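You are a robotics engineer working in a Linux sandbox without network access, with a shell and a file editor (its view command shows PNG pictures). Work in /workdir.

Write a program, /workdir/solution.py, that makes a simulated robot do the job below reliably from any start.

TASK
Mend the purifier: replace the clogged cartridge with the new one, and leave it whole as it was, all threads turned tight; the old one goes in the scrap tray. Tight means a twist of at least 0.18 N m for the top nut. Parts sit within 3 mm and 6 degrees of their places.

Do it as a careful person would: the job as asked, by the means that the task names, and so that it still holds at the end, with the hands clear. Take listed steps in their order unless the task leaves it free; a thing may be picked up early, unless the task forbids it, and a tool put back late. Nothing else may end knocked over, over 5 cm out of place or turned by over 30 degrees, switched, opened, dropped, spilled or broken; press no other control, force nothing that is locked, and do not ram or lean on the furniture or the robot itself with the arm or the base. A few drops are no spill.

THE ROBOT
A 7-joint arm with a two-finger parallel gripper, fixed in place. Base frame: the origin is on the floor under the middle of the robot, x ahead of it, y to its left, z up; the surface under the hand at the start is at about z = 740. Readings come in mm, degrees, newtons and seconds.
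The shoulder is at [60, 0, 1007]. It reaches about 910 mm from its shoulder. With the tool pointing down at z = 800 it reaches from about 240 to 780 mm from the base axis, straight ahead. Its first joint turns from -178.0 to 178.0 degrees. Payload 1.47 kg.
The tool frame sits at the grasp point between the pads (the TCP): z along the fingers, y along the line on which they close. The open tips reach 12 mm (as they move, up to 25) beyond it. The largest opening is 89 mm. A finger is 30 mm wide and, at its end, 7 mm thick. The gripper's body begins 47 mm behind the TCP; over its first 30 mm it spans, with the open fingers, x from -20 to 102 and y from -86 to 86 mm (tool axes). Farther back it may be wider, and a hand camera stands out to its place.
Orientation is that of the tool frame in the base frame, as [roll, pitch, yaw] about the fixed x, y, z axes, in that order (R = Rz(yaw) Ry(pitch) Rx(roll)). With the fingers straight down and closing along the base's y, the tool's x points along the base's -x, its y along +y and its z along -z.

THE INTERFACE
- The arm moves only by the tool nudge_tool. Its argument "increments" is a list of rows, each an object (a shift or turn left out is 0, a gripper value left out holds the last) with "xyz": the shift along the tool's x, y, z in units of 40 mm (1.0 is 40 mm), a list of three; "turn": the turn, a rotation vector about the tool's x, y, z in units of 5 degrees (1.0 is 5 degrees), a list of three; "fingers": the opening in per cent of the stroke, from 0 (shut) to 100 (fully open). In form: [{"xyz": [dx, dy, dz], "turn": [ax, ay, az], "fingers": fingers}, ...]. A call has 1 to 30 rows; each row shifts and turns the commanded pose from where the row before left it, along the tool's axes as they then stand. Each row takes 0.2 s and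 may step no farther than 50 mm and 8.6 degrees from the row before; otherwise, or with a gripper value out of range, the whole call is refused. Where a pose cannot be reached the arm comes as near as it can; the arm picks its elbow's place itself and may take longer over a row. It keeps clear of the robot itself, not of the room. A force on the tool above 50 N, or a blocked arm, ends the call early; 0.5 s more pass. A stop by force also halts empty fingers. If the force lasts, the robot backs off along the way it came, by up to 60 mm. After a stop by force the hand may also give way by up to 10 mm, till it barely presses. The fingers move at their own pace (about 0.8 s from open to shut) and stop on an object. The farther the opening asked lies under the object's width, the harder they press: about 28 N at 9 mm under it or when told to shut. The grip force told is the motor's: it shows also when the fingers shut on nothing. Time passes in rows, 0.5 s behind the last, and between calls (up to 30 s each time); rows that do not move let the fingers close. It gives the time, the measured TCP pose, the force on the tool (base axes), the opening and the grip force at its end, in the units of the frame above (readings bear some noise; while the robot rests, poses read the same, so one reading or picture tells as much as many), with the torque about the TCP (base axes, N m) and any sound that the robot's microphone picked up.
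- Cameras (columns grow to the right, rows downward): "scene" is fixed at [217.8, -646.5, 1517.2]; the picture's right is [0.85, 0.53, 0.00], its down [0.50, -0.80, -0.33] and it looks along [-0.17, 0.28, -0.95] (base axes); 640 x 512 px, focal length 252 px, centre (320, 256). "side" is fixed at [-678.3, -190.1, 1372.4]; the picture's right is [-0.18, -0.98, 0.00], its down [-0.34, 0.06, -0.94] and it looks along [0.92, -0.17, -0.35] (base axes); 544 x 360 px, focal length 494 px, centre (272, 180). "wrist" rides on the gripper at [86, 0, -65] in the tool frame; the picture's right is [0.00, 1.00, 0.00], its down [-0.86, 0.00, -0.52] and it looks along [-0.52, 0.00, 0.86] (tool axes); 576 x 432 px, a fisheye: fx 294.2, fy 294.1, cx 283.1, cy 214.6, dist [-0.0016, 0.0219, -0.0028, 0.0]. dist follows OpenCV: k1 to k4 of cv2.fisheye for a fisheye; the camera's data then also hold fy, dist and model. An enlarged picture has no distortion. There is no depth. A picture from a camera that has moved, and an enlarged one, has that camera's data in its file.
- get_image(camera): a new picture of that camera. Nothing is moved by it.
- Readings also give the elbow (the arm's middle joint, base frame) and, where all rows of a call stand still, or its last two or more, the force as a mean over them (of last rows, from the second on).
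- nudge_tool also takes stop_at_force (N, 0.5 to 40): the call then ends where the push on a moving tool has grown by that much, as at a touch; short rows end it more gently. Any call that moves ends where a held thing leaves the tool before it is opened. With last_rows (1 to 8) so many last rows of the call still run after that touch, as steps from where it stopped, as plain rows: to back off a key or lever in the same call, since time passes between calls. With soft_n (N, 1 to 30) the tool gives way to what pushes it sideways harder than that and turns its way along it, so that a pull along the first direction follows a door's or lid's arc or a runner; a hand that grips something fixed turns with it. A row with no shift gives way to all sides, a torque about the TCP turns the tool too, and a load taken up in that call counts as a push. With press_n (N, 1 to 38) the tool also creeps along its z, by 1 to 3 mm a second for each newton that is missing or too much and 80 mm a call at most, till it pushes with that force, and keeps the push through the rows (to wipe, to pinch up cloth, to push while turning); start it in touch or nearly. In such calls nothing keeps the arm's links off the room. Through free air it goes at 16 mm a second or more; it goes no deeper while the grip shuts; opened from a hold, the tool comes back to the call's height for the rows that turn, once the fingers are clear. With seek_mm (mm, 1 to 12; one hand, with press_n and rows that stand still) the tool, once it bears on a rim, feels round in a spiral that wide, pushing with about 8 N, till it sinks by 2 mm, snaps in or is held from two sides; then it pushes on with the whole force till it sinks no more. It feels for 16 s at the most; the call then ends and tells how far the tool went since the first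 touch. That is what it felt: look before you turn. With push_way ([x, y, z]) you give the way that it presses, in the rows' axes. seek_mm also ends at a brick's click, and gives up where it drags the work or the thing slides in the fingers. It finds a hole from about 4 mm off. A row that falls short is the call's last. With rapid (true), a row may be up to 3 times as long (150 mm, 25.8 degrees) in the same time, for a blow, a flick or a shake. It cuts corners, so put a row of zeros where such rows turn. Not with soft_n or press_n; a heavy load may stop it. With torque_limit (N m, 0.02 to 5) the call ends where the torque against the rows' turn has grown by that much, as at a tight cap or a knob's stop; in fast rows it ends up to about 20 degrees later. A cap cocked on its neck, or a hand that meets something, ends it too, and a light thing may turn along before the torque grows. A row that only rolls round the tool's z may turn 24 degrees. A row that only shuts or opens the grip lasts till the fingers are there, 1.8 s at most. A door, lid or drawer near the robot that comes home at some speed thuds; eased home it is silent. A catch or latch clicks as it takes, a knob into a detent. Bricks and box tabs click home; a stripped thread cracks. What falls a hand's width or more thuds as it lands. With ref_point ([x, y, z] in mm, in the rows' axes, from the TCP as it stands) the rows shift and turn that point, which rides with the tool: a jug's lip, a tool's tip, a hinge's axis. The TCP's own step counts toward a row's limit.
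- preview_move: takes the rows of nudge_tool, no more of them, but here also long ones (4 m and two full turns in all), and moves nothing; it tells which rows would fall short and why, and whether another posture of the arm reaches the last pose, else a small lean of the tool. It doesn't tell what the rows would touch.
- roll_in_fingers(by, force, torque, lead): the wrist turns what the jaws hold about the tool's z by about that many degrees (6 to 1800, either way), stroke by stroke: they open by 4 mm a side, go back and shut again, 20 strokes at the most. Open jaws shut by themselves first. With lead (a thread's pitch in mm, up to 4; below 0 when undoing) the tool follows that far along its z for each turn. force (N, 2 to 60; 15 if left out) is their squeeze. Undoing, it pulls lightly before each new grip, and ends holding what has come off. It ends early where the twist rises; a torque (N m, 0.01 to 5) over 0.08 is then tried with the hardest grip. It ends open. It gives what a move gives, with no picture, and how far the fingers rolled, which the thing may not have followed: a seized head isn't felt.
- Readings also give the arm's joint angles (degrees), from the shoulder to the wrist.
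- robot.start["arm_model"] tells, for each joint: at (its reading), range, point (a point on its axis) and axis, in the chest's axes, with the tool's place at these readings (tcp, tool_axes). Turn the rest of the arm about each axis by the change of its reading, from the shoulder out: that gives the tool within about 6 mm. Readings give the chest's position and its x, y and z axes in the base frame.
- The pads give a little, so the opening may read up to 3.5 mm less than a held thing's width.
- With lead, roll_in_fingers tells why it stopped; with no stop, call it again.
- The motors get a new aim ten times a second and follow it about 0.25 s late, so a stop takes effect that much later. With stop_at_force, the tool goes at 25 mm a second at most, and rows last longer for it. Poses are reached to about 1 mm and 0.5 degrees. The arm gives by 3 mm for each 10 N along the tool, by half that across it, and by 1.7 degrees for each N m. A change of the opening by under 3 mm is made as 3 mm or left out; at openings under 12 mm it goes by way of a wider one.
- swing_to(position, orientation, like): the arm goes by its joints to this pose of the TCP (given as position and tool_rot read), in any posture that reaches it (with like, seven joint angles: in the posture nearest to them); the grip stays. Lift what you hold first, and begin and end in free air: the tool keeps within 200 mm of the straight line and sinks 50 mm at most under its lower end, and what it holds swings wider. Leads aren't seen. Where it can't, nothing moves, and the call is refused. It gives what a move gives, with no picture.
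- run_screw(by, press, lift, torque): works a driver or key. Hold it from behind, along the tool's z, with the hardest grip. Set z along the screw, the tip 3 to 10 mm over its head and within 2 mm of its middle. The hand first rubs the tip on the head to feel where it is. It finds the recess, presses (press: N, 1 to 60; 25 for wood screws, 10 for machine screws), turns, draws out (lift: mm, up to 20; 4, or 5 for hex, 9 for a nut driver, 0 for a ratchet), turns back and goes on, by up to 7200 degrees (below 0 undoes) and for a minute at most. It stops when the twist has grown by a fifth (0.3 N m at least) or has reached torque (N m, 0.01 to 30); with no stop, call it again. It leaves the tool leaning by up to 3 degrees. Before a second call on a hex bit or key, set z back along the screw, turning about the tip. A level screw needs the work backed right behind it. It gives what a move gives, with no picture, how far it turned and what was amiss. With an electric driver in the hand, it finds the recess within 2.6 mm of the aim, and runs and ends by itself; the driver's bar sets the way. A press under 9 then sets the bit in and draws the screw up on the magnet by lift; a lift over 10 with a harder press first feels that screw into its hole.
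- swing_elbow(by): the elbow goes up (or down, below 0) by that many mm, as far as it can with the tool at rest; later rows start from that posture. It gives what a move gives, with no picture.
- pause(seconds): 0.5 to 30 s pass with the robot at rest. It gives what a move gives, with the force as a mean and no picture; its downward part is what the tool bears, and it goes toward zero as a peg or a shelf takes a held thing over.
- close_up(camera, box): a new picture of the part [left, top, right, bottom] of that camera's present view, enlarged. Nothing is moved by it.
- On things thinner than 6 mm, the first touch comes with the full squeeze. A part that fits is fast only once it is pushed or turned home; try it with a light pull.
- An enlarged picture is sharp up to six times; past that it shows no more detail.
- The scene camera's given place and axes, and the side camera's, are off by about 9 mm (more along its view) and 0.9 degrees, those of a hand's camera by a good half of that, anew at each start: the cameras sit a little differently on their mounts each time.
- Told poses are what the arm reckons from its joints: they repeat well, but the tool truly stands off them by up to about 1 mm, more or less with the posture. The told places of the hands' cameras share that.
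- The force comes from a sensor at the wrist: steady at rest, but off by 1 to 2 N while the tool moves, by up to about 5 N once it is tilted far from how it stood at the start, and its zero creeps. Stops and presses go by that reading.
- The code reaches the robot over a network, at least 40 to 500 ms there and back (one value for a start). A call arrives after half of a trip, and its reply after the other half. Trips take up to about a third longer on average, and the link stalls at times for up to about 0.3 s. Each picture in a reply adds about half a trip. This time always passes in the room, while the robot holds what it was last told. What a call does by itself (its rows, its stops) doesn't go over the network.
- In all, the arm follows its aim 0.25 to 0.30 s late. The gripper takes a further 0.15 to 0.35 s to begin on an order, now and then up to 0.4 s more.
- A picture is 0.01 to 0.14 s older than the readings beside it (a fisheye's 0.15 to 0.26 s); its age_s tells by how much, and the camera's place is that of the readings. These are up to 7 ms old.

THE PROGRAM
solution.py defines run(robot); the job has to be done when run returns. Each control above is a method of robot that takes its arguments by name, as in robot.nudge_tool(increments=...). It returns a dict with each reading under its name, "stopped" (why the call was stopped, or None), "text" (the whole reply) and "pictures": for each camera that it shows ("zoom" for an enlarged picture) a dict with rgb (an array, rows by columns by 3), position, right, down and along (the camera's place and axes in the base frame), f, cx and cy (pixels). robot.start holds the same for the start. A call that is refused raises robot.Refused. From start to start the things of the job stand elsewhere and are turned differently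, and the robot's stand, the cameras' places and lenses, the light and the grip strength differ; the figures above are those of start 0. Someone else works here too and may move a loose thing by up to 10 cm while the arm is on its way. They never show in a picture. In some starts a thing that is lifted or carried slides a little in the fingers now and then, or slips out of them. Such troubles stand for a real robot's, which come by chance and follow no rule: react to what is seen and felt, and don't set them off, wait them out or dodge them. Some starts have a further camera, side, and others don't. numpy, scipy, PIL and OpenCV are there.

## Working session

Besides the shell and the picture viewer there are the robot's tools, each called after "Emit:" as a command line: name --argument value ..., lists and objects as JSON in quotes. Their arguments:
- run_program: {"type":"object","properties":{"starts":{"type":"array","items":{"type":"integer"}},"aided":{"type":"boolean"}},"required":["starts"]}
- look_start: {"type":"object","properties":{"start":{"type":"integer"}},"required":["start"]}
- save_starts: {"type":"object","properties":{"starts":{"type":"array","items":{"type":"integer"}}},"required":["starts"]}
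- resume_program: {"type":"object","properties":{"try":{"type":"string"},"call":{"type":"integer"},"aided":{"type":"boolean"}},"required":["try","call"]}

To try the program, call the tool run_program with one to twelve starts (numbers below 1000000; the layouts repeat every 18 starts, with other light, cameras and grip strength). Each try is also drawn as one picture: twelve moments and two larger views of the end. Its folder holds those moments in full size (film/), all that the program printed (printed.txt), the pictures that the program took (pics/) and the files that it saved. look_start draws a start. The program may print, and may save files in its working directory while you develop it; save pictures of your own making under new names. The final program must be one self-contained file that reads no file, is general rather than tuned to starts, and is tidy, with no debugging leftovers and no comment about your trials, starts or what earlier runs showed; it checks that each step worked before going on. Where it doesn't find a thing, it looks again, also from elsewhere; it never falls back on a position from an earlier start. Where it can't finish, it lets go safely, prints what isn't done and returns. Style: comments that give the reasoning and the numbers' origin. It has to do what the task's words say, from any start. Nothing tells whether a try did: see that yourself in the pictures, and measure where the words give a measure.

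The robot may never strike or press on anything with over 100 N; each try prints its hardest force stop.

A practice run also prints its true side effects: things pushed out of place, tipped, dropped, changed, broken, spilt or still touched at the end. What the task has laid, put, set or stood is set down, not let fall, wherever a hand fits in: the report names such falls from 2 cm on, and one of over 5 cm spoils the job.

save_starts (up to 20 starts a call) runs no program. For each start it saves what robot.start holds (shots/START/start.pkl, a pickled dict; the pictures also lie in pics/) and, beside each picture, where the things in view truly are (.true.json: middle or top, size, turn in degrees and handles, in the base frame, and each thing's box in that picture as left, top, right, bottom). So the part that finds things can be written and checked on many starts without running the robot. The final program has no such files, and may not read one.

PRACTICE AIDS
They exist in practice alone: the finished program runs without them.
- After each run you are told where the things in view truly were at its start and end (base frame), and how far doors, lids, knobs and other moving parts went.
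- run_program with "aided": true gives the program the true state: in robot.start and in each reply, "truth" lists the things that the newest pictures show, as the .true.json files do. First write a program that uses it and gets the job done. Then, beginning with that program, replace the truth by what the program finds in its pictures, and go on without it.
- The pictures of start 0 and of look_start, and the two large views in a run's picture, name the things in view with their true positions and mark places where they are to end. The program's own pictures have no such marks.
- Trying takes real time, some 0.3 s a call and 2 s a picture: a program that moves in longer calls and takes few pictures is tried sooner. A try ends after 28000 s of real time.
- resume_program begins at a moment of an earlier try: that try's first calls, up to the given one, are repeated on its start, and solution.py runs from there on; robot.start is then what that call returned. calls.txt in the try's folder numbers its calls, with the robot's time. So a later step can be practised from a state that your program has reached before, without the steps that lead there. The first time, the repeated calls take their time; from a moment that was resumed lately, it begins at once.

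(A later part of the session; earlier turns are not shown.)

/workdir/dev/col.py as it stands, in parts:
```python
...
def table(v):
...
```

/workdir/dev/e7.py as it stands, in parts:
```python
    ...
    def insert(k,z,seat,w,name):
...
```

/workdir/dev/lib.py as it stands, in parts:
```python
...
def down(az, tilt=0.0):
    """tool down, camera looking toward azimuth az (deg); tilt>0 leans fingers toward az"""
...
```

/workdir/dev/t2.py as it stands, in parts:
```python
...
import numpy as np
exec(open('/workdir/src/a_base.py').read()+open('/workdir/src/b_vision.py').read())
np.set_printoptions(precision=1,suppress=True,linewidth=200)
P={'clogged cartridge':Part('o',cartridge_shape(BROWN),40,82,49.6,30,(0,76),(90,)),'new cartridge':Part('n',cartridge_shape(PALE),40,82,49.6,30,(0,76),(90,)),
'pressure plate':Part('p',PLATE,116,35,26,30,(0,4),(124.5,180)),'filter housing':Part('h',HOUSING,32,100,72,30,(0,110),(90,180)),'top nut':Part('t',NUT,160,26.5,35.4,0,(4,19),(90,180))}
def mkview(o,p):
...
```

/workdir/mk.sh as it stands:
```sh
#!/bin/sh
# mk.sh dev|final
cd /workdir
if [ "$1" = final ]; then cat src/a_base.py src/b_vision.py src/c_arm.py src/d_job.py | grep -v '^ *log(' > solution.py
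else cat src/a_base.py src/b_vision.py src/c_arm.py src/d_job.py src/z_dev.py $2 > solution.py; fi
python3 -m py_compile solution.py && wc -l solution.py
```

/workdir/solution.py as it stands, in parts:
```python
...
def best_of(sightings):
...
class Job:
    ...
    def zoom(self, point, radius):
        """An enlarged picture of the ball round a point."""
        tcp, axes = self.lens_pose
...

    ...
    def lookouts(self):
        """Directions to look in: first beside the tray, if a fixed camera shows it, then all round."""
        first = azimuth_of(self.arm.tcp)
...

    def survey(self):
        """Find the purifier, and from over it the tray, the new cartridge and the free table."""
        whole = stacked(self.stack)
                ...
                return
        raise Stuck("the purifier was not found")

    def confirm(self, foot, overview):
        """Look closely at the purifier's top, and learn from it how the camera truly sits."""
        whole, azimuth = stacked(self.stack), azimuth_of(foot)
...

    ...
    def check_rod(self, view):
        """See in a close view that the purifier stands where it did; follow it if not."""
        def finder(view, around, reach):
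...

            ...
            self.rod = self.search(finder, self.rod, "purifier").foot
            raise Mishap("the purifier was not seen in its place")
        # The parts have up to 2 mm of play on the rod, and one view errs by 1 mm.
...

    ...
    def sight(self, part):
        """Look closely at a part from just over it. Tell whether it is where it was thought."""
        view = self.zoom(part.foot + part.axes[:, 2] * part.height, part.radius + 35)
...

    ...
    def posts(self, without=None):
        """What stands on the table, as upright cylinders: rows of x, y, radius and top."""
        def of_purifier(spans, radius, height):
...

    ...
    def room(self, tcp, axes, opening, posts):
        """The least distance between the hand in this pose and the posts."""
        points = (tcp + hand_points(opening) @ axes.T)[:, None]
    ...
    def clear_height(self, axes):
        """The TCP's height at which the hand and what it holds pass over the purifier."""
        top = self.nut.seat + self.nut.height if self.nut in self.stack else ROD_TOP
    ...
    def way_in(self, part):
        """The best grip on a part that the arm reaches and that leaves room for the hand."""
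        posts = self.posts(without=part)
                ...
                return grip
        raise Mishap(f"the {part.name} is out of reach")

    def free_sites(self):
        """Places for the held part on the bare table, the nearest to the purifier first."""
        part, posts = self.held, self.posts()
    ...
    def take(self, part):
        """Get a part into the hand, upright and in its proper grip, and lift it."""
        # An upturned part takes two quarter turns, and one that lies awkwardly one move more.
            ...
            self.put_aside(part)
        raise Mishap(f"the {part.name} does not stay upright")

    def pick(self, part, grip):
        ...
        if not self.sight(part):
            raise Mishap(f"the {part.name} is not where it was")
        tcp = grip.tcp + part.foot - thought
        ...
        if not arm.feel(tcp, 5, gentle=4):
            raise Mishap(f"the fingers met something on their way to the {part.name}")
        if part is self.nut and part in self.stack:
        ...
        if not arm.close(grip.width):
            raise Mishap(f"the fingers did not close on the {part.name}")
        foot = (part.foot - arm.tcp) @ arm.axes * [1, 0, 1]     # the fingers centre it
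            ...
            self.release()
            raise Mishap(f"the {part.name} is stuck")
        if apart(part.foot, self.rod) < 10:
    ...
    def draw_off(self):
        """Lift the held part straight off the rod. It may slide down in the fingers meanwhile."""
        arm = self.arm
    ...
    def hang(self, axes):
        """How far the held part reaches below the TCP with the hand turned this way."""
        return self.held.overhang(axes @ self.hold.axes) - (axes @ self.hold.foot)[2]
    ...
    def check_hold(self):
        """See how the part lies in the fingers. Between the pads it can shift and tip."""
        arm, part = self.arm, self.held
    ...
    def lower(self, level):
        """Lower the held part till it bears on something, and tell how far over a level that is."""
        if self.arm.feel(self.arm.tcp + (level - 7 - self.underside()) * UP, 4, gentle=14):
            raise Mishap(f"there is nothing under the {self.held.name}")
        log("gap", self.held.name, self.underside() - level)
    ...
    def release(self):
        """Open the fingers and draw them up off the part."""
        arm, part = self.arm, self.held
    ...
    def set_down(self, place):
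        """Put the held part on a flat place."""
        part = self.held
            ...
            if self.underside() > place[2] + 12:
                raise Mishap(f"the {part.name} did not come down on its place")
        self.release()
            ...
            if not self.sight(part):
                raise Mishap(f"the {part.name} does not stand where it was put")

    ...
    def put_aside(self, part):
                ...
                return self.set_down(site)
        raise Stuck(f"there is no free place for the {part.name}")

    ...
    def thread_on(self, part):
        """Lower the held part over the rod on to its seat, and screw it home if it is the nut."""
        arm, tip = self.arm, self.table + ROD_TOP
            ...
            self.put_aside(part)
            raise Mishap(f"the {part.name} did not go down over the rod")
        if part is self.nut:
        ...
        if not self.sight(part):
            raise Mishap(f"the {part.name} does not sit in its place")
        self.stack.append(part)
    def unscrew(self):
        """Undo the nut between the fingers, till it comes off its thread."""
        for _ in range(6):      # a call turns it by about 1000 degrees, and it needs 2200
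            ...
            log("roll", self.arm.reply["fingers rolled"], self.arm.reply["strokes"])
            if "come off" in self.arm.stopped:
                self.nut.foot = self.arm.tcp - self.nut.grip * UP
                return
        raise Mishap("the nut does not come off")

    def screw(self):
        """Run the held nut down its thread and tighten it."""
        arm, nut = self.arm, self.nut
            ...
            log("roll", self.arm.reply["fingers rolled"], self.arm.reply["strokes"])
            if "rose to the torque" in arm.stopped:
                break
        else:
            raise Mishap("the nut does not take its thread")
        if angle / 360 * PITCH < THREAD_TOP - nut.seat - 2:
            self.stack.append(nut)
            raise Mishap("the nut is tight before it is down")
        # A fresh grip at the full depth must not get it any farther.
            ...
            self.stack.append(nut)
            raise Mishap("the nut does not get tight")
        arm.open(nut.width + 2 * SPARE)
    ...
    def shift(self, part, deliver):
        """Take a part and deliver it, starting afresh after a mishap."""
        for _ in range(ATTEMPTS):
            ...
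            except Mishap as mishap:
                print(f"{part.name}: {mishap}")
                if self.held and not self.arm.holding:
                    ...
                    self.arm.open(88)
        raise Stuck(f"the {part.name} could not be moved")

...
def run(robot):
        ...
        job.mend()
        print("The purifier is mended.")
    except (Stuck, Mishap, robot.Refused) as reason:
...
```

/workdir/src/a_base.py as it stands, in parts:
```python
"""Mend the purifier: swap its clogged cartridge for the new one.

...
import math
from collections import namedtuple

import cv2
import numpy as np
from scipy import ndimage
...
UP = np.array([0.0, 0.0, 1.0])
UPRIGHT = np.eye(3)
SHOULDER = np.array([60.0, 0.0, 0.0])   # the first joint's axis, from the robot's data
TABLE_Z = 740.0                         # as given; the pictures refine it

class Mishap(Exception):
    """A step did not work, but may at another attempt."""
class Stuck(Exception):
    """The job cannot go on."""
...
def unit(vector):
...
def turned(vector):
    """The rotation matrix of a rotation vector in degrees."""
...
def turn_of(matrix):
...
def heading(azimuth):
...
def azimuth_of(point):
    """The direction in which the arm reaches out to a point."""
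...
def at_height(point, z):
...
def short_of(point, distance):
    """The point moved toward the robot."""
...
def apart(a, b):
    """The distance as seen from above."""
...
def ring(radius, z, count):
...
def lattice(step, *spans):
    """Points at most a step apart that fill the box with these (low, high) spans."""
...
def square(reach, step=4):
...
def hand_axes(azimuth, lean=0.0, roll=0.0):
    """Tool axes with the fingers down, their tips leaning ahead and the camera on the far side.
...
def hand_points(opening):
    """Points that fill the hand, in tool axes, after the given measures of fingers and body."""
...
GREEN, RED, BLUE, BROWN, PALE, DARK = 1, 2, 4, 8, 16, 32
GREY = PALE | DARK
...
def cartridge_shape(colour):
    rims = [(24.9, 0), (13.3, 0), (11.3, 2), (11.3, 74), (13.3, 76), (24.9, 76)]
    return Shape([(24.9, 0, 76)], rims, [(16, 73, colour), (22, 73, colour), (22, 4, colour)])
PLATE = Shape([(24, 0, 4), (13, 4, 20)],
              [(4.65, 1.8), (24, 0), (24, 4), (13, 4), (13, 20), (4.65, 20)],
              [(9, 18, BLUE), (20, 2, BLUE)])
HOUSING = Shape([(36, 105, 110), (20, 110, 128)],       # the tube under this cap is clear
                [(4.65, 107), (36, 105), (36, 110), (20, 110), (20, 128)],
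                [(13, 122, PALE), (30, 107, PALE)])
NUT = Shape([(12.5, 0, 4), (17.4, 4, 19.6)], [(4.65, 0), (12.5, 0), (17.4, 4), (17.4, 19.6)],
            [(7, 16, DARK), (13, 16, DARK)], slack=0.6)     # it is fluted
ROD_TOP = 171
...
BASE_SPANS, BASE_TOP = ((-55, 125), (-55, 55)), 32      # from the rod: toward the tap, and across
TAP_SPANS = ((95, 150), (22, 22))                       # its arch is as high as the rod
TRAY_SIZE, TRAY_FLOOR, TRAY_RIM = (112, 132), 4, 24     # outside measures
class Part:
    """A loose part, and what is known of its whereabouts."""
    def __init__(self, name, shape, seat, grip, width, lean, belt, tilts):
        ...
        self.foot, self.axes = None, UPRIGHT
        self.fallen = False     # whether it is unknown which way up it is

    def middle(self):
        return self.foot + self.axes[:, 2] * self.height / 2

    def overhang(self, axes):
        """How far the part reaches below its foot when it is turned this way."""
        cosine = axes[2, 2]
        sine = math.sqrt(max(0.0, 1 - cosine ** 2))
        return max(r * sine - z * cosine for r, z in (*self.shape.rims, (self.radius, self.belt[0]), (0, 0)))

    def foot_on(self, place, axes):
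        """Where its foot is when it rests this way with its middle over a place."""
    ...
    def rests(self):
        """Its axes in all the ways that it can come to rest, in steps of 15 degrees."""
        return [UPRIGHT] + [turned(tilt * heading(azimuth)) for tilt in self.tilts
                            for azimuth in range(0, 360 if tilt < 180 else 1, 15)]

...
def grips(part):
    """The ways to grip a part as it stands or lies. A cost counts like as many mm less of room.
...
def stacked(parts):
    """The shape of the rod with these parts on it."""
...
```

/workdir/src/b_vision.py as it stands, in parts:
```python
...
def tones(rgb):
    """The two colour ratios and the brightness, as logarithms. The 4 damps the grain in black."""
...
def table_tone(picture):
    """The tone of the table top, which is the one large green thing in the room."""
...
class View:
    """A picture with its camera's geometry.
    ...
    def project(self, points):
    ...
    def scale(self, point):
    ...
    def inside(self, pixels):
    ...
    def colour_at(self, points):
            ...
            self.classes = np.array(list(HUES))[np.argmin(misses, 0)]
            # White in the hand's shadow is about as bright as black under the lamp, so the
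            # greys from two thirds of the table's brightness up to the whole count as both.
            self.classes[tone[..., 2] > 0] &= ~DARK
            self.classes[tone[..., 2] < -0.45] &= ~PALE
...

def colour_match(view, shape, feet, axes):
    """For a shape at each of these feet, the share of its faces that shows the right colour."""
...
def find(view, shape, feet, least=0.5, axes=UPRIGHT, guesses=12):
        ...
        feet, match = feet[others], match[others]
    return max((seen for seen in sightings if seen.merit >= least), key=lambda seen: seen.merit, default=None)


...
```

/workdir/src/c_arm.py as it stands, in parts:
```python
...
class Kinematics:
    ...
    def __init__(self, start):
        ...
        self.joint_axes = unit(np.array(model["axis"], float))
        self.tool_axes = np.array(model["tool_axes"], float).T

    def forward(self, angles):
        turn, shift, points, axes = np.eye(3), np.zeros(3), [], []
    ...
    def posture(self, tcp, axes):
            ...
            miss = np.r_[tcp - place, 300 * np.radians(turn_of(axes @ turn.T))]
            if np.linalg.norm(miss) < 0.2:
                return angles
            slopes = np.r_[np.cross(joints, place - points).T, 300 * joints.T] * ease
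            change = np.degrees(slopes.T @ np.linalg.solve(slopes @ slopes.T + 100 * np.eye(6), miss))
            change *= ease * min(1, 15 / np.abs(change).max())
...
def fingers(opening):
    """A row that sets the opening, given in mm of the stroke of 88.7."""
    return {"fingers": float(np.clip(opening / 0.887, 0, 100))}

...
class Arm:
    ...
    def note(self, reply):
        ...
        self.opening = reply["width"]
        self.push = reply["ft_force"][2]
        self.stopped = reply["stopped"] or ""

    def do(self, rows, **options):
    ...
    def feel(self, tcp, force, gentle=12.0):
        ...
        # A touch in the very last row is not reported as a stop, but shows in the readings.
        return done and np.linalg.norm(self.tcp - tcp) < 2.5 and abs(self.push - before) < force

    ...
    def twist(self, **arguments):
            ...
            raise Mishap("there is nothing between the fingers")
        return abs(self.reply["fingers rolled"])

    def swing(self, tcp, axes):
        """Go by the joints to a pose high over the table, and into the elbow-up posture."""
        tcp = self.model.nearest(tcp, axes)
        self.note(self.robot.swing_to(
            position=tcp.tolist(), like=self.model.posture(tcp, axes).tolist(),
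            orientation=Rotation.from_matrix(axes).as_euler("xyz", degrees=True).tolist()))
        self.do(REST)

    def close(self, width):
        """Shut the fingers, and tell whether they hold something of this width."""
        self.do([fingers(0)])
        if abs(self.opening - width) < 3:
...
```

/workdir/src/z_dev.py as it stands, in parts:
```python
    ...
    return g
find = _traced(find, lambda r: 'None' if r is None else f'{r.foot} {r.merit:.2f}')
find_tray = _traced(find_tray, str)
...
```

View /tmp/o.png

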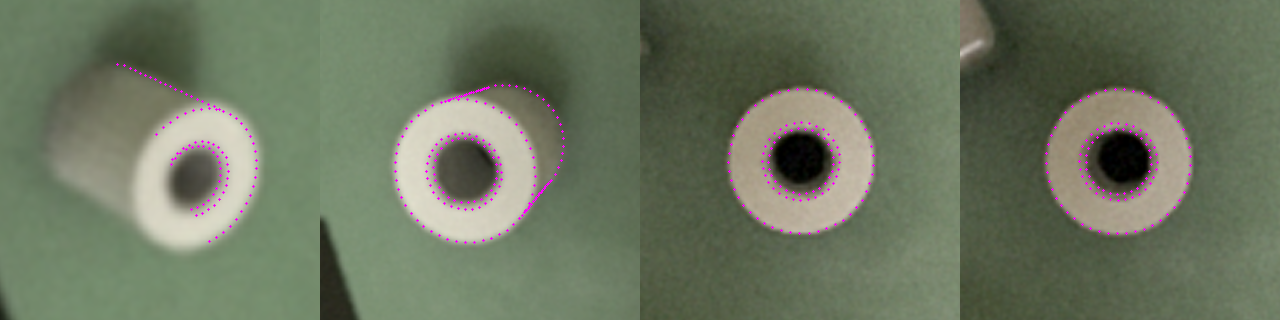

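```bash
cd /workdir && (python3 dev/t2.py 1 > /tmp/r1.txt 2>&1 &) ; python3 dev/t2.py 2 | cut -c1-200; sleep 30; cat /tmp/r1.txt | cut -c1-200
```

```text
1 n 0 2  | 0: 0.95 n110 e1.3 h0 0.6s
2 t 0 2  | 0: 1.00 n38 e1.2 h0 | 90: 0.34 n65 e5.4 h60 (0.32) | 180: 0.33 n88 e1.1 h-90 1.4s
3 o 90 2  | 90: 0.41 n171 e1.0 h178 (0.14) 1.7s
4 n 90 2  | 90: 0.79 n84 e0.3 h155 (0.14) 1.3s
5 p 125 2  | 0: 0.13 n99 e6.8 h0 | 124: 0.67 n107 e1.0 h-95 (0.39) | 125: 0.66 n108 e1.0 h-96 (0.20) | 180: 0.19 n67 e7.7 h-90 1.7s
6 t 0 2  | 0: 1.00 n38 e0.5 h0 | 90: 0.38 n64 e7.0 h176 (0.34) | 180: 0.38 n88 e0.5 h-90 1.3s
7 o 0 2  | 0: 0.96 n110 e0.6 h0 | 90: 0.15 n84 e16.4 h179 0.6s
8 n 90 2  | 90: 0.83 n84 e0.6 h158 (0.14) 1.2s
9 p 0 2  | 0: 0.92 n99 e1.6 h0 | 124: 0.24 n107 e7.8 h2 (0.24) | 125: 0.26 n108 e6.2 h-76 (0.25) | 180: 0.28 n67 e0.2 h-90 1.6s
10 o 0 2  | 0: 0.97 n110 e0.9 h0 0.6s
11 h 90 2  | 90: 0.35 n145 e3.2 h79 (0.16) 0.9s
12 p 180 2  | 0: 0.18 n99 e0.6 h0 | 124: 0.26 n107 e7.8 h-43 (0.25) | 125: 0.28 n107 e8.1 h-58 (0.26) | 180: 0.97 n67 e1.5 h-90 1.6s
13 o 90 2  | 90: 0.81 n86 e1.4 h56 (0.21) 1.3s
14 h 180 2  | 0: 0.34 n108 e1.5 h0 | 90: 0.21 n146 e36.0 h-150 (0.19) | 180: 1.00 n85 e0.4 h-90 0.5s
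15 o 90 2  | 0: 0.18 n112 e21.8 h0 | 90: 0.66 n84 e7.8 h178 (0.21) 1.3s
16 h 90 2  | 90: 0.35 n144 e2.6 h146 (0.18) | 180: 0.16 n98 e36.3 h-90 0.7s
17 n 90 2  | 0: 0.11 n110 e11.9 h0 | 90: 0.73 n86 e0.9 h-31 (0.16) 1.3s
18 p 125 2  | 0: 0.13 n99 e6.6 h0 | 124: 0.71 n107 e1.2 h2 (0.27) | 125: 0.57 n108 e1.1 h4 (0.20) | 180: 0.19 n67 e7.4 h-90 1.6s
19 t 0 2  | 0: 1.00 n38 e1.1 h0 | 90: 0.52 n62 e2.4 h-14 (0.51) | 180: 0.46 n88 e1.1 h-90 1.4s
20 o 90 2  | 90: 0.79 n86 e0.3 h-74 (0.19) 1.3s
21 h 180 2  | 0: 0.15 n108 e3.9 h0 | 90: 0.18 n146 e35.5 h151 (0.18) | 180: 1.00 n85 e0.6 h-90 0.5s
22 n 90 2  | 90: 0.79 n86 e0.4 h-15 (0.15) 1.2s
23 p 125 2  | 0: 0.17 n99 e8.0 h0 | 125: 0.23 n106 e13.2 h-16 (0.16) | 124: 0.69 n107 e0.7 h174 (0.28) | 180: 0.20 n67 e8.4 h-90 1.6s
24 o 0 2  | 0: 0.97 n110 e0.7 h0 0.5s
25 h 90 2  | 90: 0.84 n158 e1.8 h-105 (0.11) | 180: 0.12 n112 e31.0 h-90 0.7s
26 n 0 2  | 0: 0.93 n110 e2.0 h0 0.5s
27 p 4 2  | 0: 0.55 n146 e1.5 h0 | 124: 0.42 n91 e2.4 h1 (0.23) | 125: 0.36 n91 e5.4 h-15 (0.33) | 180: 0.39 n91 e8.7 h-90 1.6s
28 t 0 2  | 0: 1.00 n38 e0.9 h0 | 90: 0.32 n62 e3.6 h-135 (0.31) | 180: 0.33 n88 e0.9 h-90 1.3s
30 o 90 2  | 90: 0.75 n86 e0.4 h16 (0.17) 1.2s
1 n 0 1  | 0: 0.64 n110 e1.3 h0 | 90: 0.20 n170 e49.4 h-123 (0.18) 1.7s
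2 t 0 1  | 0: 1.00 n38 e1.2 h0 | 90: 0.47 n63 e7.0 h131 (0.46) | 180: 0.42 n88 e1.0 h-90 1.9s
3 o 90 1  | 0: 0.17 n169 e6.8 h0 | 90: 0.72 n171 e1.1 h174 (0.23) 2.7s
4 n 90 1  | 0: 0.12 n110 e13.8 h0 | 90: 1.00 n84 e0.7 h155 (0.27) 2.0s
5 p 125 1  | 0: 0.37 n99 e7.1 h0 | 124: 0.88 n107 e1.6 h-94 (0.44) | 125: 0.89 n108 e1.5 h-95 (0.44) | 180: 0.42 n67 e7.9 h-90 1.9s
6 t 0 1  | 0: 1.00 n38 e1.0 h0 | 90: 0.54 n64 e5.6 h178 (0.48) | 180: 0.44 n88 e1.1 h-90 1.8s
7 o 0 1  | 0: 0.69 n110 e0.9 h0 | 90: 0.22 n170 e48.1 h179 (0.18) 1.9s
8 n 90 1  | 0: 0.13 n110 e12.0 h0 | 90: 1.00 n86 e0.9 h-22 (0.27) 2.0s
9 p 0 1  | 0: 0.83 n99 e1.7 h0 | 124: 0.46 n108 e7.4 h164 (0.45) | 125: 0.47 n108 e5.8 h-57 (0.47) | 180: 0.43 n67 e2.6 h-90 2.0s
10 o 0 1  | 0: 0.71 n110 e0.8 h0 | 90: 0.19 n171 e47.6 h-104 (0.18) 1.8s
11 h 90 1  | 0: 0.15 n108 e17.8 h0 | 90: 0.79 n145 e1.1 h81 (0.35) | 180: 0.29 n89 e34.5 h-90 2.4s
12 p 180 1  | 0: 0.44 n99 e1.7 h0 | 124: 0.44 n107 e9.7 h178 (0.44) | 125: 0.43 n107 e9.8 h-151 (0.43) | 180: 1.00 n67 e1.5 h-90 1.9s
13 o 90 1  | 0: 0.10 n113 e24.9 h0 | 90: 0.97 n86 e1.6 h56 (0.28) 2.0s
14 h 180 1  | 0: 0.24 n165 e124.3 h0 | 90: 0.32 n147 e36.4 h-106 (0.32) | 180: 0.96 n85 e0.6 h-90 2.3s
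15 o 90 1  | 0: 0.24 n110 e25.6 h0 | 90: 0.95 n84 e1.4 h178 (0.32) 2.0s
16 h 90 1  | 90: 0.64 n144 e2.2 h145 (0.31) | 180: 0.25 n96 e34.3 h-90 2.4s
17 n 90 1  | 0: 0.17 n110 e12.3 h0 | 90: 1.00 n86 e1.3 h-31 (0.27) 2.0s
18 p 125 1  | 0: 0.36 n99 e6.8 h0 | 124: 0.85 n107 e1.8 h1 (0.40) | 125: 0.86 n108 e1.8 h-1 (0.34) | 180: 0.44 n67 e7.1 h-90 2.1s
19 t 0 1  | 0: 1.00 n38 e1.3 h0 | 90: 0.58 n62 e6.7 h127 (0.58) | 180: 0.52 n88 e1.5 h-90 1.7s
20 o 90 1  | 0: 0.12 n110 e10.7 h0 | 90: 0.94 n86 e0.3 h106 (0.27) 2.1s
21 h 180 1  | 0: 0.21 n108 e3.5 h0 | 90: 0.28 n146 e37.2 h162 (0.27) | 180: 0.94 n85 e0.9 h-90 2.4s
22 n 90 1  | 0: 0.14 n110 e12.0 h0 | 90: 1.00 n84 e0.5 h166 (0.27) 2.1s
23 p 125 1  | 0: 0.33 n99 e8.6 h0 | 124: 0.92 n108 e1.1 h172 (0.38) | 125: 0.41 n107 e13.0 h-11 (0.37) | 180: 0.40 n67 e9.4 h-90 2.1s
24 o 0 1  | 0: 0.71 n110 e0.9 h0 | 90: 0.21 n86 e27.7 h-163 (0.17) 2.1s
25 h 90 1  | 90: 0.65 n158 e0.9 h-105 (0.52) | 180: 0.28 n113 e30.1 h-90 2.5s
26 n 0 1  | 0: 0.64 n110 e1.9 h0 | 90: 0.18 n171 e46.8 h-129 (0.18) 1.8s
27 p 4 1  | 0: 0.87 n146 e0.6 h0 | 124: 0.73 n91 e3.0 h3 (0.65) | 125: 0.75 n91 e3.3 h-10 (0.71) | 180: 0.72 n91 e7.6 h-90 2.3s
28 t 0 1  | 0: 1.00 n38 e0.7 h0 | 90: 0.45 n63 e7.4 h-180 (0.43) | 180: 0.44 n88 e0.7 h-90 1.8s
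30 o 90 1  | 0: 0.14 n110 e20.0 h0 | 90: 0.99 n84 e1.0 h-164 (0.26) 2.1s
```

```bash
cd /workdir && cat > dev/t5.py <<'EOF'
import sys; sys.path.insert(0,'/workdir/dev')
from t2 import *
O=pickle.load(open('/workdir/dev/fallen.pkl','rb'))
k=int(sys.argv[1]); reach=int(sys.argv[2]); G=int(sys.argv[3])
for i,o in enumerate(O):
    part=P[o['t']['name']]; p=o['pics'][k]; v=mkview(o,p); c=np.array(p['t']['centre']); t0=time.time()
    places=at_height(v.eye,o['rod'][2])+square(reach); places=places[apart(places,SHOULDER)<900]
    S=[s for ax in part.rests() for s in [find(v,part.shape,part.foot_on(places,ax),0.3,ax,G)] if s]
    d=lambda s:f"{s.merit:.2f} n{s.size} T{math.degrees(math.acos(np.clip(s.axes[2,2],-1,1))):.0f} e{apart(s.foot+s.axes[:,2]*part.height/2,c):.0f}"
    S.sort(key=lambda s:-(s.merit-0.45)*s.size)
    good=[s for s in S if apart(s.foot+s.axes[:,2]*part.height/2,c)<50]; bad=[s for s in S if apart(s.foot+s.axes[:,2]*part.height/2,c)>=50]
    print(i,part.name,p['t'].get('tilt'),f'off {apart(c,v.eye):.0f}','| near',d(good[0]) if good else None,'| far',d(bad[0]) if bad else None,f'{time.time()-t0:.1f}s')
EOF
(python3 dev/t5.py 1 160 4 > /tmp/r1.txt 2>&1 &) ; python3 dev/t5.py 0 420 4; cat /tmp/r1.txt
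```

```text
0 o 90 off 650 | near None | far 0.56 n156 T90 e513 4.8s
1 n 0 off 35 | near 0.82 n159 T0 e1 | far 0.42 n86 T90 e329 5.5s
2 t 0 off 393 | near None | far 0.64 n104 T90 e161 3.6s
3 o 90 off 324 | near 0.43 n171 T90 e8 | far 0.58 n171 T90 e650 5.0s
4 n 90 off 15 | near 0.95 n86 T90 e2 | far 0.51 n171 T90 e452 6.4s
5 p 125 off 51 | near 0.86 n108 T124 e2 | far None 3.2s
6 t 0 off 92 | near None | far 0.70 n69 T90 e210 3.6s
7 o 0 off 37 | near 0.71 n160 T0 e1 | far 0.35 n171 T90 e367 4.2s
8 n 90 off 123 | near 0.72 n171 T90 e2 | far 0.57 n99 T90 e314 6.5s
9 p 0 off 194 | near 0.89 n145 T0 e2 | far None 3.6s
10 o 0 off 47 | near 0.80 n163 T0 e1 | far 0.62 n148 T90 e407 5.0s
11 h 90 off 165 | near 0.74 n158 T90 e1 | far 0.50 n145 T90 e86 5.0s
12 p 180 off 237 | near 1.00 n91 T124 e8 | far None 3.4s
13 o 90 off 99 | near 0.81 n171 T90 e2 | far 0.50 n171 T90 e392 5.6s
14 h 180 off 75 | near 0.85 n111 T180 e1 | far 0.38 n136 T90 e364 6.7s
15 o 90 off 163 | near 0.75 n171 T90 e3 | far 0.69 n159 T90 e568 5.0s
16 h 90 off 352 | near 0.73 n159 T90 e1 | far 0.40 n116 T180 e530 5.1s
17 n 90 off 176 | near 0.77 n171 T90 e2 | far 0.50 n171 T90 e162 5.7s
18 p 125 off 87 | near 0.87 n109 T125 e2 | far None 3.4s
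19 t 0 off 79 | near 0.69 n104 T90 e11 | far 0.68 n97 T90 e368 3.5s
20 o 90 off 177 | near 0.36 n171 T90 e9 | far 0.44 n171 T90 e553 4.5s
21 h 180 off 63 | near 0.85 n110 T180 e1 | far 0.45 n158 T90 e267 5.2s
22 n 90 off 117 | near 0.70 n171 T90 e0 | far 0.43 n171 T90 e424 5.3s
23 p 125 off 147 | near 0.91 n110 T124 e1 | far None 2.9s
24 o 0 off 29 | near 0.80 n156 T0 e1 | far 0.44 n88 T90 e322 4.0s
25 h 90 off 247 | near 0.77 n158 T90 e2 | far 0.59 n144 T90 e89 5.2s
26 n 0 off 55 | near 0.76 n164 T0 e2 | far 0.58 n171 T90 e289 6.2s
27 p 4 off 301 | near 0.89 n146 T0 e2 | far None 3.1s
28 t 0 off 80 | near None | far 0.65 n104 T90 e228 3.3s
29 o 91 off 599 | near None | far 0.59 n171 T90 e359 4.5s
30 o 90 off 213 | near 0.78 n171 T90 e3 | far 0.54 n171 T90 e235 4.8s
0 o 90 off 4 | near None | far 0.51 n78 T90 e137 3.7s
1 n 0 off 5 | near 0.63 n110 T0 e1 | far None 1.8s
2 t 0 off 4 | near 1.00 n38 T0 e1 | far 0.64 n104 T90 e184 2.0s
3 o 90 off 160 | near 0.71 n171 T90 e1 | far None 2.0s
4 n 90 off 3 | near 0.99 n86 T90 e1 | far None 2.3s
5 p 125 off 3 | near 0.90 n108 T125 e2 | far None 2.2s
6 t 0 off 3 | near 1.00 n38 T0 e1 | far 0.59 n81 T90 e197 2.0s
7 o 0 off 3 | near 0.70 n110 T0 e1 | far None 2.2s
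8 n 90 off 4 | near 0.99 n86 T90 e1 | far None 2.1s
9 p 0 off 2 | near 0.83 n99 T0 e2 | far None 2.1s
10 o 0 off 6 | near 0.71 n110 T0 e1 | far None 2.0s
11 h 90 off 5 | near 0.79 n145 T90 e1 | far 0.36 n157 T90 e88 2.5s
12 p 180 off 4 | near 1.00 n67 T180 e2 | far None 2.1s
13 o 90 off 9 | near 0.96 n86 T90 e2 | far None 2.2s
14 h 180 off 7 | near 0.96 n85 T180 e1 | far 0.48 n158 T90 e167 2.6s
15 o 90 off 5 | near 0.95 n84 T90 e1 | far None 2.2s
16 h 90 off 3 | near 0.58 n144 T90 e2 | far 0.31 n155 T90 e87 2.5s
17 n 90 off 3 | near 1.00 n86 T90 e1 | far 0.53 n60 T90 e171 2.3s
18 p 125 off 3 | near 0.86 n108 T125 e2 | far None 2.1s
19 t 0 off 4 | near 1.00 n38 T0 e1 | far None 1.9s
20 o 90 off 10 | near 0.94 n86 T90 e0 | far None 2.3s
21 h 180 off 2 | near 0.95 n85 T180 e1 | far 0.31 n167 T0 e171 2.7s
22 n 90 off 1 | near 1.00 n84 T90 e1 | far None 2.4s
23 p 125 off 1 | near 0.92 n108 T124 e1 | far None 2.3s
24 o 0 off 3 | near 0.70 n110 T0 e1 | far None 2.3s
25 h 90 off 118 | near 0.65 n158 T90 e1 | far 0.51 n144 T90 e88 2.8s
26 n 0 off 4 | near 0.64 n110 T0 e2 | far None 2.1s
27 p 4 off 199 | near None | far None 0.3s
28 t 0 off 2 | near 1.00 n38 T0 e1 | far 0.54 n79 T90 e241 2.0s
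29 o 91 off 9 | near None | far 0.52 n157 T90 e141 3.8s
30 o 90 off 3 | near 0.99 n84 T90 e1 | far 0.37 n86 T90 e171 2.7s
```

```bash
cd /workdir && python3 - <<'EOF'
s=open('dev/t5.py').read()
s=s.replace("    S=[s for ax","    shown=v.colour_at(places[:,None]+ring(part.height/2+30,0,12)); places=places[(shown&(GREEN|RED)>0).sum(1)>=0.45*np.maximum((shown>0).sum(1),6)]\n    S=[s for ax")
s=s.replace("S.sort(key=lambda s:-(s.merit-0.45)*s.size)","S.sort(key=lambda s:-s.merit)")
open('dev/t5.py','w').write(s)
EOF
(python3 dev/t5.py 1 160 4 > /tmp/r1.txt 2>&1 &) ; python3 dev/t5.py 0 420 4; grep -v "far None" /tmp/r1.txt
```

```text
0 o 90 off 650 | near None | far 0.37 n172 T90 e732 3.6s
1 n 0 off 35 | near 0.82 n159 T0 e1 | far 0.48 n171 T90 e307 4.4s
2 t 0 off 393 | near None | far 0.60 n104 T90 e162 3.1s
3 o 90 off 324 | near 0.54 n171 T90 e1 | far 0.32 n171 T90 e568 3.8s
4 n 90 off 15 | near 0.95 n86 T90 e2 | far 0.51 n171 T90 e452 4.3s
5 p 125 off 51 | near 0.86 n108 T124 e2 | far None 2.7s
6 t 0 off 92 | near None | far 0.74 n80 T90 e209 2.9s
7 o 0 off 37 | near 0.71 n160 T0 e1 | far 0.35 n171 T90 e436 3.7s
8 n 90 off 123 | near 0.72 n171 T90 e2 | far 0.57 n99 T90 e314 4.4s
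9 p 0 off 194 | near 0.89 n145 T0 e2 | far None 2.9s
10 o 0 off 47 | near 0.81 n163 T0 e1 | far 0.50 n76 T90 e331 3.3s
11 h 90 off 165 | near 0.74 n158 T90 e1 | far 0.50 n145 T90 e86 3.6s
12 p 180 off 237 | near 1.00 n91 T124 e8 | far None 3.3s
13 o 90 off 99 | near 0.82 n171 T90 e2 | far 0.42 n171 T90 e465 3.9s
14 h 180 off 75 | near 0.85 n111 T180 e1 | far 0.46 n148 T90 e327 4.4s
15 o 90 off 163 | near 0.75 n171 T90 e3 | far 0.52 n171 T90 e449 3.7s
16 h 90 off 352 | near 0.73 n159 T90 e1 | far 0.40 n116 T180 e530 4.4s
17 n 90 off 176 | near 0.77 n171 T90 e2 | far 0.50 n171 T90 e162 4.6s
18 p 125 off 87 | near 0.87 n109 T125 e2 | far None 3.2s
19 t 0 off 79 | near 0.77 n61 T0 e7 | far 0.70 n104 T90 e369 3.1s
20 o 90 off 177 | near 0.72 n171 T90 e1 | far 0.63 n171 T90 e506 4.0s
21 h 180 off 63 | near 0.85 n110 T180 e1 | far 0.49 n148 T90 e204 4.5s
22 n 90 off 117 | near 0.70 n171 T90 e0 | far 0.69 n172 T90 e434 4.0s
23 p 125 off 147 | near 0.91 n110 T124 e1 | far None 2.8s
24 o 0 off 29 | near 0.80 n156 T0 e1 | far 0.44 n88 T90 e322 3.8s
25 h 90 off 247 | near 0.77 n158 T90 e2 | far 0.59 n144 T90 e89 4.2s
26 n 0 off 55 | near 0.76 n164 T0 e2 | far 0.58 n171 T90 e289 4.4s
27 p 4 off 301 | near 0.87 n146 T0 e2 | far None 3.0s
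28 t 0 off 80 | near 0.42 n104 T90 e14 | far 0.60 n80 T90 e216 2.9s
29 o 91 off 599 | near None | far 0.54 n78 T90 e470 3.6s
30 o 90 off 213 | near 0.78 n171 T90 e3 | far 0.52 n75 T90 e259 3.4s
6 t 0 off 3 | near 1.00 n38 T0 e1 | far 0.55 n65 T90 e197 2.0s
11 h 90 off 5 | near 0.79 n145 T90 e1 | far 0.36 n157 T90 e88 2.5s
14 h 180 off 7 | near 0.96 n85 T180 e1 | far 0.48 n158 T90 e167 2.6s
16 h 90 off 3 | near 0.58 n144 T90 e2 | far 0.31 n155 T90 e87 2.5s
17 n 90 off 3 | near 1.00 n86 T90 e1 | far 0.53 n60 T90 e171 2.2s
21 h 180 off 2 | near 0.95 n85 T180 e1 | far 0.31 n167 T0 e171 2.8s
25 h 90 off 118 | near 0.65 n158 T90 e1 | far 0.51 n144 T90 e88 2.6s
```

```bash
cd /workdir && cat > /tmp/q.py <<'EOF'
import sys; sys.path.insert(0,'/workdir/dev')
from t2 import *
from PIL import Image
O=pickle.load(open('/workdir/dev/fallen.pkl','rb')); tiles=[]
for i in (6,28):
    o=O[i]; part=P[o['t']['name']]; p=o['pics'][0]; v=mkview(o,p); c=np.array(p['t']['centre'])
    v.colour_at(c[None]); im=(255*(v.picture['rgb']/255.)**0.8).astype(np.uint8)
    pal=np.zeros((64,3),np.uint8); pal[GREEN]=(0,140,0); pal[RED]=(220,0,0); pal[BLUE]=(0,0,255); pal[BROWN]=(150,90,0); pal[PALE]=255; pal[DARK]=0; pal[GREY]=128
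    cl=pal[v.classes]
    for x in (im,cl): cv2.circle(x,tuple(int(a) for a in v.project(c)),22,(255,0,255),1)
    tiles.append(np.hstack([im,cl]))
Image.fromarray(np.vstack(tiles)).save('/tmp/o.png')
EOF
python3 /tmp/q.py
```

```text
(no output)
```

View /tmp/o.png

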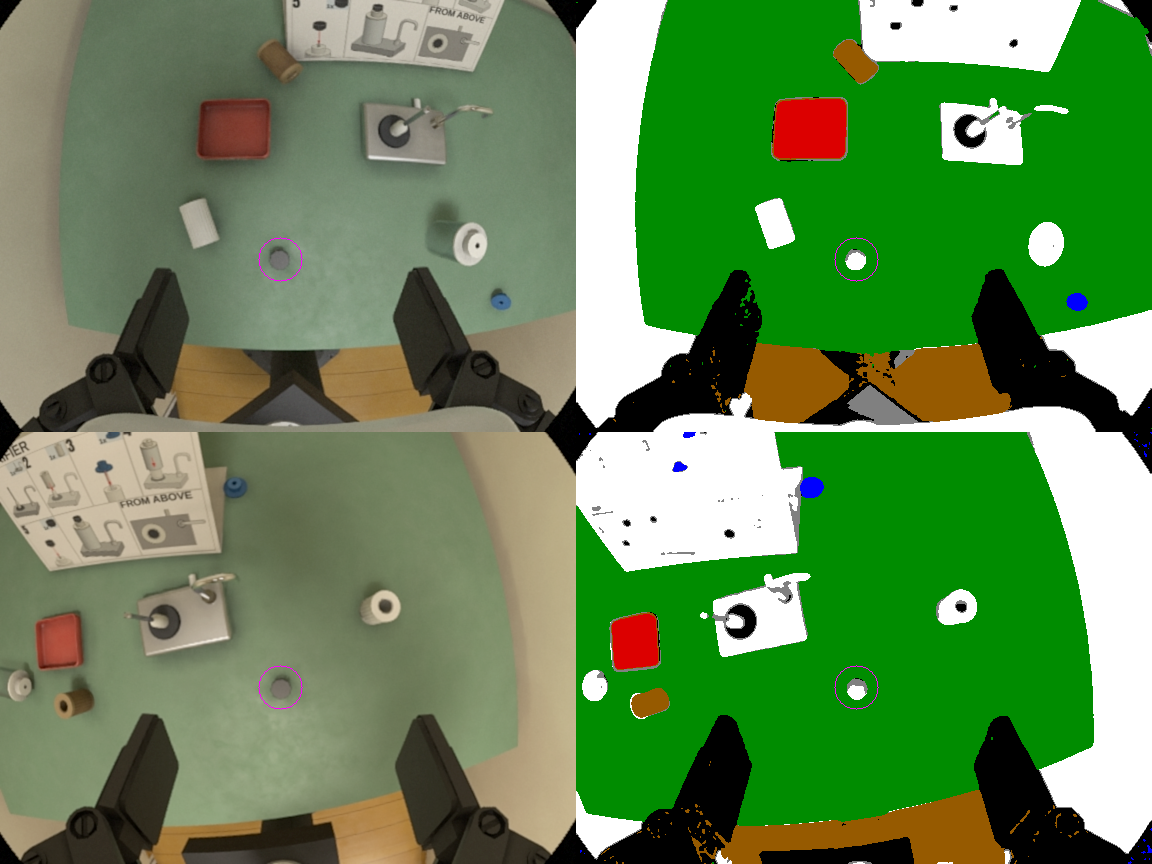

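```bash
cd /workdir && cat > /tmp/q.py <<'EOF'
import sys,glob; sys.path.insert(0,'/workdir/dev')
from t2 import *
T={}
for d in sorted(glob.glob('/workdir/runs/01[67]_*')):
    s,c=pickle.load(open(d+'/calls.pkl','rb')); tone=table_tone(s['pictures']['wrist']); r=s
    for name,kw,rep,who in c:
        if name not in('get_image','close_up'): r=rep; continue
        pic=list(rep['pictures'].values())[0]
        if tone is None: tone=table_tone(pic)
        v=View(pic,tone,hand=(np.array(r['position']),Rotation.from_euler('xyz',r['tool_rot'],degrees=True).as_matrix(),r['width']))
        for t in rep['truth']:
            if t['name'] in('top nut','filter housing','new cartridge') and not t.get('tilt'):
                rad={'top nut':7,'filter housing':13,'new cartridge':19}[t['name']]
                pts=np.array(t['centre'])+ring(rad,t['size'][2]/2,8); px=v.project(pts)
                if not v.inside(px).all() or v.behind_fingers(pts).any(): continue
                if t['name']!='top nut' and any(apart(np.array(u['centre']),np.array(t['centre']))<30 and u['centre'][2]>t['centre'][2] for u in rep['truth'] if u['name'] in('top nut','filter housing','pressure plate')): continue
                b=np.median(tones(v.rgb_at(px[None],1.0))[0]-tone,0)[2]
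                dist=np.linalg.norm(pts[0]-v.eye)
                T.setdefault((t['name'],'near' if dist<170 else 'mid' if dist<400 else 'far','up' if t['centre'][2]>830 else 'table'),[]).append(b)
np.set_printoptions(precision=2)
for k in sorted(T): print(k,len(T[k]),np.percentile(T[k],[0,5,50,95,100]))
EOF
python3 /tmp/q.py
```

```text
('filter housing', 'far', 'table') 20 [0.42 0.47 0.7  0.88 0.92]
('filter housing', 'mid', 'table') 71 [-0.3   0.16  0.45  0.85  0.9 ]
('filter housing', 'near', 'table') 40 [-0.07 -0.    0.11  0.25  0.33]
('filter housing', 'near', 'up') 49 [-0.54 -0.44 -0.26 -0.06 -0.02]
('new cartridge', 'far', 'table') 82 [-0.57  0.26  0.63  0.8   0.89]
('new cartridge', 'mid', 'table') 88 [-0.18  0.24  0.6   0.81  0.92]
('new cartridge', 'near', 'table') 29 [-0.08 -0.04  0.16  0.32  0.41]
('new cartridge', 'near', 'up') 10 [-0.39 -0.34 -0.2  -0.12 -0.09]
('top nut', 'far', 'table') 77 [-1.08 -0.87 -0.65  0.05  0.19]
('top nut', 'far', 'up') 2 [-0.66 -0.64 -0.5  -0.36 -0.34]
('top nut', 'mid', 'table') 183 [-1.15 -1.   -0.59  0.09  0.61]
('top nut', 'mid', 'up') 24 [-1.16 -1.15 -0.83 -0.68 -0.54]
('top nut', 'near', 'table') 40 [-1.52 -1.32 -1.   -0.45 -0.3 ]
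('top nut', 'near', 'up') 145 [-1.7  -1.39 -1.08 -0.14  0.06]
```

```bash
cd /workdir && cp -r src old/src_018pre && python3 - <<'EOF'
def sub(s,old,new,n=1):
    assert s.count(old)>=1,old
    return s.replace(old,new)
a=open('src/a_base.py').read()
a=sub(a,"rims = [(24.9, 0), (13.3, 0), (11.3, 2), (11.3, 74), (13.3, 76), (24.9, 76)]","rims = [(24.9, 0), (11.3, 2), (11.3, 74), (24.9, 76)]")
a=sub(a,'''    def middle(self):
        return self.foot + self.axes[:, 2] * self.height / 2
''','''    def middle(self):
        return self.foot + self.axes[:, 2] * self.height / 2

    def head(self):
        return self.foot + self.axes[:, 2] * self.height

    def summit(self):
        """The height of its highest point, whichever way up it is."""
        return self.foot[2] + self.overhang(-self.axes)
''')
a=sub(a,'''        return max(r * sine - z * cosine for r, z in (*self.shape.rims, (self.radius, self.belt[0]), (0, 0)))
''','''        corners = (*self.shape.rims, (self.radius, self.belt[0]))
        return max(radius * sine - z * cosine for radius, z in corners)
''')
a=sub(a,'''in steps of 15 degrees."""
        return [UPRIGHT] + [turned(tilt * heading(azimuth)) for tilt in self.tilts
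                            for azimuth in range(0, 360 if tilt < 180 else 1, 15)]''','''in steps of 10 degrees."""
        return [UPRIGHT] + [turned(tilt * heading(azimuth)) for tilt in self.tilts
                            for azimuth in range(0, 360 if tilt < 180 else 1, 10)]''')
open('src/a_base.py','w').write(a)

b=open('src/b_vision.py').read()
b=sub(b,'''            # White in the hand's shadow is about as bright as black under the lamp, so the
            # greys from two thirds of the table's brightness up to the whole count as both.
            self.classes[tone[..., 2] > 0] &= ~DARK''','''            # White in the hand's shadow is darker than glossy black under the lamp, so the
            # greys from two to four thirds of the table's brightness count as both.
            self.classes[tone[..., 2] > 0.3] &= ~DARK''')
b=sub(b,'''def colour_match(''','''def best_of(sightings, least=0.0):
    return max((seen for seen in sightings if seen and seen.merit >= least),
               key=lambda seen: seen.merit, default=None)


def colour_match(''')
b=sub(b,'''    return max((seen for seen in sightings if seen.merit >= least), key=lambda seen: seen.merit, default=None)
''','''    return best_of(sightings, least)


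def find_any_way_up(view, part, places):
    """The best sighting of a part that rests, any way up, on one of these places, or None."""
    sightings = [find(view, part.shape, part.foot_on(places, axes), axes=axes, guesses=4)
                 for axes in part.rests()]
    best = best_of(sightings)
    if not best:
        return None
    # The plain top of the nut also fits its underside. Of the poses at the best place, take the
    # one with the most edges found beyond the half that a wrong pose finds by chance.
    return max((seen for seen in sightings if seen and apart(seen.foot, best.foot) < part.height),
               key=lambda seen: (seen.merit - 0.5) * seen.size)
''')
open('src/b_vision.py','w').write(b)

c=open('src/c_arm.py').read()
c=sub(c,'''        self.tool_axes = np.array(model["tool_axes"], float).T
''','''        self.tool_axes = np.array(model["tool_axes"], float).T
        self.limits[6] = -200, 200      # the grips keep within the last joint's range by themselves
''')
c=sub(c,'''            if np.linalg.norm(miss) < 0.2:
                return angles
''','''            if np.linalg.norm(miss) < 0.2:
                # With the wrist nearer to the first axis than this, the elbow tips over.
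                return angles if apart(points[5], SHOULDER) > 200 else None
''')
c=sub(c,'''        self.push = reply["ft_force"][2]
''','''        self.push = reply["ft_force"][2]
        self.joints = reply["joint angles"]
''')
c=sub(c,'''        return done and np.linalg.norm(self.tcp - tcp) < 2.5 and abs(self.push - before) < force''','''        return done and abs(self.push - before) < force''')
c=sub(c,'''        """Go by the joints to a pose high over the table, and into the elbow-up posture."""
        tcp = self.model.nearest(tcp, axes)
        self.note(self.robot.swing_to(
            position=tcp.tolist(), like=self.model.posture(tcp, axes).tolist(),
            orientation=Rotation.from_matrix(axes).as_euler("xyz", degrees=True).tolist()))
        self.do(REST)
''','''        """Go by the joints to a pose high over the table, and into the elbow-up posture."""
        tcp = self.model.nearest(tcp, axes)
        try:
            self.note(self.robot.swing_to(
                position=tcp.tolist(), like=self.model.posture(tcp, axes).tolist(),
                orientation=Rotation.from_matrix(axes).as_euler("xyz", degrees=True).tolist()))
        except self.robot.Refused:
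            self.move((tcp, axes))
        self.do(REST)
''')
open('src/c_arm.py','w').write(c)
EOF
cat > src/d_job.py <<'EOF'
# ----------------------------------------------------------------------------------------- job

HOVER = 45          # with the TCP so high over a thing, the finger tips clear it by 20 mm
SPARE = 16          # the fingers open by so much more than a part's width
STAND_OFF = 75      # from so far short of a place, the camera sees it past the held part
STEEPEST = 60       # the lean at which the wrist still clears the table, with the tips on it
LOW, HIGH = 260, 430    # the TCP's heights for a look at one part, and at all that is in reach
PITCH = 1.25        # the rod is 8 mm thick, with a metric thread
THREAD_TOP = 167    # the nut's boss takes 4 mm of the rod before its thread begins
TIGHT = 0.4         # N m: twice what is asked for, since the wrist's reading is noisy
ATTEMPTS = 10


class Job:
    def __init__(self, robot):
        self.robot, self.arm = robot, Arm(robot)
        # Leaning by 30 degrees, the hand keeps its body clear of the rod and its camera looks
        # straight down. The nut is held upright, to be turned by the last joint. Each grip is
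        # as deep as the rod, or what lies under the part, allows.
        self.old, self.new = (
            Part(name, cartridge_shape(colour), 40, 82, 49.6, 30, (0, 76), (90,))
            for name, colour in (("clogged cartridge", BROWN), ("new cartridge", PALE)))
        self.plate = Part("pressure plate", PLATE, 116, 35, 26, 30, (0, 4), (124.5, 180))
        self.housing = Part("housing", HOUSING, 32, 100, 72, 30, (0, 110), (90, 180))
        self.nut = Part("top nut", NUT, 160, 26.5, 35.4, 0, (4, 19), (90, 180))
        self.parts = [self.old, self.new, self.plate, self.housing, self.nut]
        self.stack = [self.old, self.plate, self.housing, self.nut]
        self.table = TABLE_Z
        self.rod = self.base_axes = self.tray = self.floor_plan = None
        self.held = self.grip = self.hold = None    # the part, its grip, and its pose in tool axes
        self.mount = np.zeros(6)
        self.tone = table_tone(robot.start["pictures"]["wrist"])
        self.lens = View(robot.start["pictures"]["wrist"], None)
        self.lens_pose = self.arm.tcp, self.arm.axes

    def loose(self, without=None):
        """The parts that are known to stand or lie about."""
        return [part for part in self.parts
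                if part not in (*self.stack, self.held, without) and part.foot is not None]

    def on_rod(self, part):
        # The housing can hang 10 mm to a side; a part beside the seat is over 40 mm away.
        return apart(part.foot, self.rod) < 15

    def in_tray(self, part):
        # In a corner of the tray a cartridge is 42 mm from the middle; outside, 80 at least.
        return self.tray is not None and apart(part.middle(), self.tray) < 45

    # ---- looking

    def view(self, picture):
        if self.tone is None:
            self.tone = table_tone(picture)
        hand = self.arm.tcp, self.arm.axes, self.arm.opening
        return View(picture, np.zeros(3) if self.tone is None else self.tone, self.mount, hand)

    def wide(self):
        return self.view(self.robot.get_image(camera="wrist")["pictures"]["wrist"])

    def zoom(self, point, radius):
        """An enlarged picture of the ball round a point."""
        tcp, axes = self.lens_pose
        same = tcp + axes @ ((point - self.arm.tcp) @ self.arm.axes)
        half = min(radius * self.lens.scale(same), 200)
        middle = np.clip(self.lens.project(same), half, self.lens.size - half)
        box = [int(value) for value in (*(middle - half), *(middle + half))]
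        return self.view(self.robot.close_up(camera="wrist", box=box)["pictures"]["zoom"])

    def look_down(self, point, height):
        """A picture from straight over a point, or from as near to that as the arm gets."""
        # Close to the robot there is no room for the wrist of a leaning hand.
        axes = hand_axes(azimuth_of(point), 30 if apart(point, SHOULDER) > 440 else 0)
        self.travel(at_height(point - axes @ CAMERA, self.table + height), axes,
                    None if self.held else FULLY_OPEN)
        return self.wide()

    def lookout(self, azimuth):
        """The pose from which the camera takes in all of the table that the arm reaches that way."""
        return at_height(SHOULDER + 480 * heading(azimuth), self.table + HIGH), hand_axes(azimuth, 30)

    def bearings(self):
        """Directions to look in: first beside the tray, if a fixed camera shows it, then all round."""
        first = azimuth_of(self.arm.tcp)
        for name, picture in self.robot.start["pictures"].items():
            tone = table_tone(picture)
            if name != "side" and tone is not None:
                reds = patches(View(picture, tone), RED, at_height(SHOULDER, self.table), 900, 10)
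                if reds and len(reds[0]) > 50:      # a third of the tray's area
                    first = azimuth_of(reds[0].mean(0)) - 25
                    break
        return [first + turn for turn in (0, 45, -45, 90, -90) if abs(first + turn) < 130]

    def survey(self):
        """Find the purifier, and from over it the tray, the new cartridge and the free table."""
        for azimuth in self.bearings():
            self.arm.swing(*self.lookout(azimuth))
            view = self.wide()
            seen = find(view, stacked(self.stack), at_height(view.eye, self.table) + square(420), 0.4)
            if seen and self.confirm(seen.foot, view):
                return
        raise Stuck("the purifier was not found")

    def confirm(self, foot, overview):
        """Look closely at the purifier's top, and learn from it how the camera truly sits."""
        whole, azimuth = stacked(self.stack), azimuth_of(foot)
        top = self.nut.seat + self.nut.height
        self.arm.move((short_of(foot, 30) + (top + 56) * UP, hand_axes(azimuth, 30)))
        views = [self.zoom(foot + top * UP, 70)]
        seen = best_of(find(views[0], whole, foot + rise * UP + square(25), 0.4)
                       for rise in (-8, -4, 0, 4, 8))
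        if not seen:
            return False
        # The camera's error turns with the hand, while the purifier stays: that tells them apart.
        foot = at_height(seen.foot, self.table)
        self.arm.move((short_of(foot, 20) + (top + 36) * UP, hand_axes(azimuth)))
        for roll in (0, -120, 240):
            if roll:
                self.arm.roll(roll)
            views.append(self.zoom(foot + self.nut.seat * UP, 62))
        self.arm.roll(-120)
        seen, mount = calibrate([overview] + views, whole, foot)
        if seen.merit < 0.4:
            return False
        self.mount, self.rod, self.table = mount, seen.foot, seen.foot[2]
        self.base_axes = base_axes(overview, self.rod)
        self.floor_plan = overview
        self.tray = find_tray(overview, self.rod, 600)
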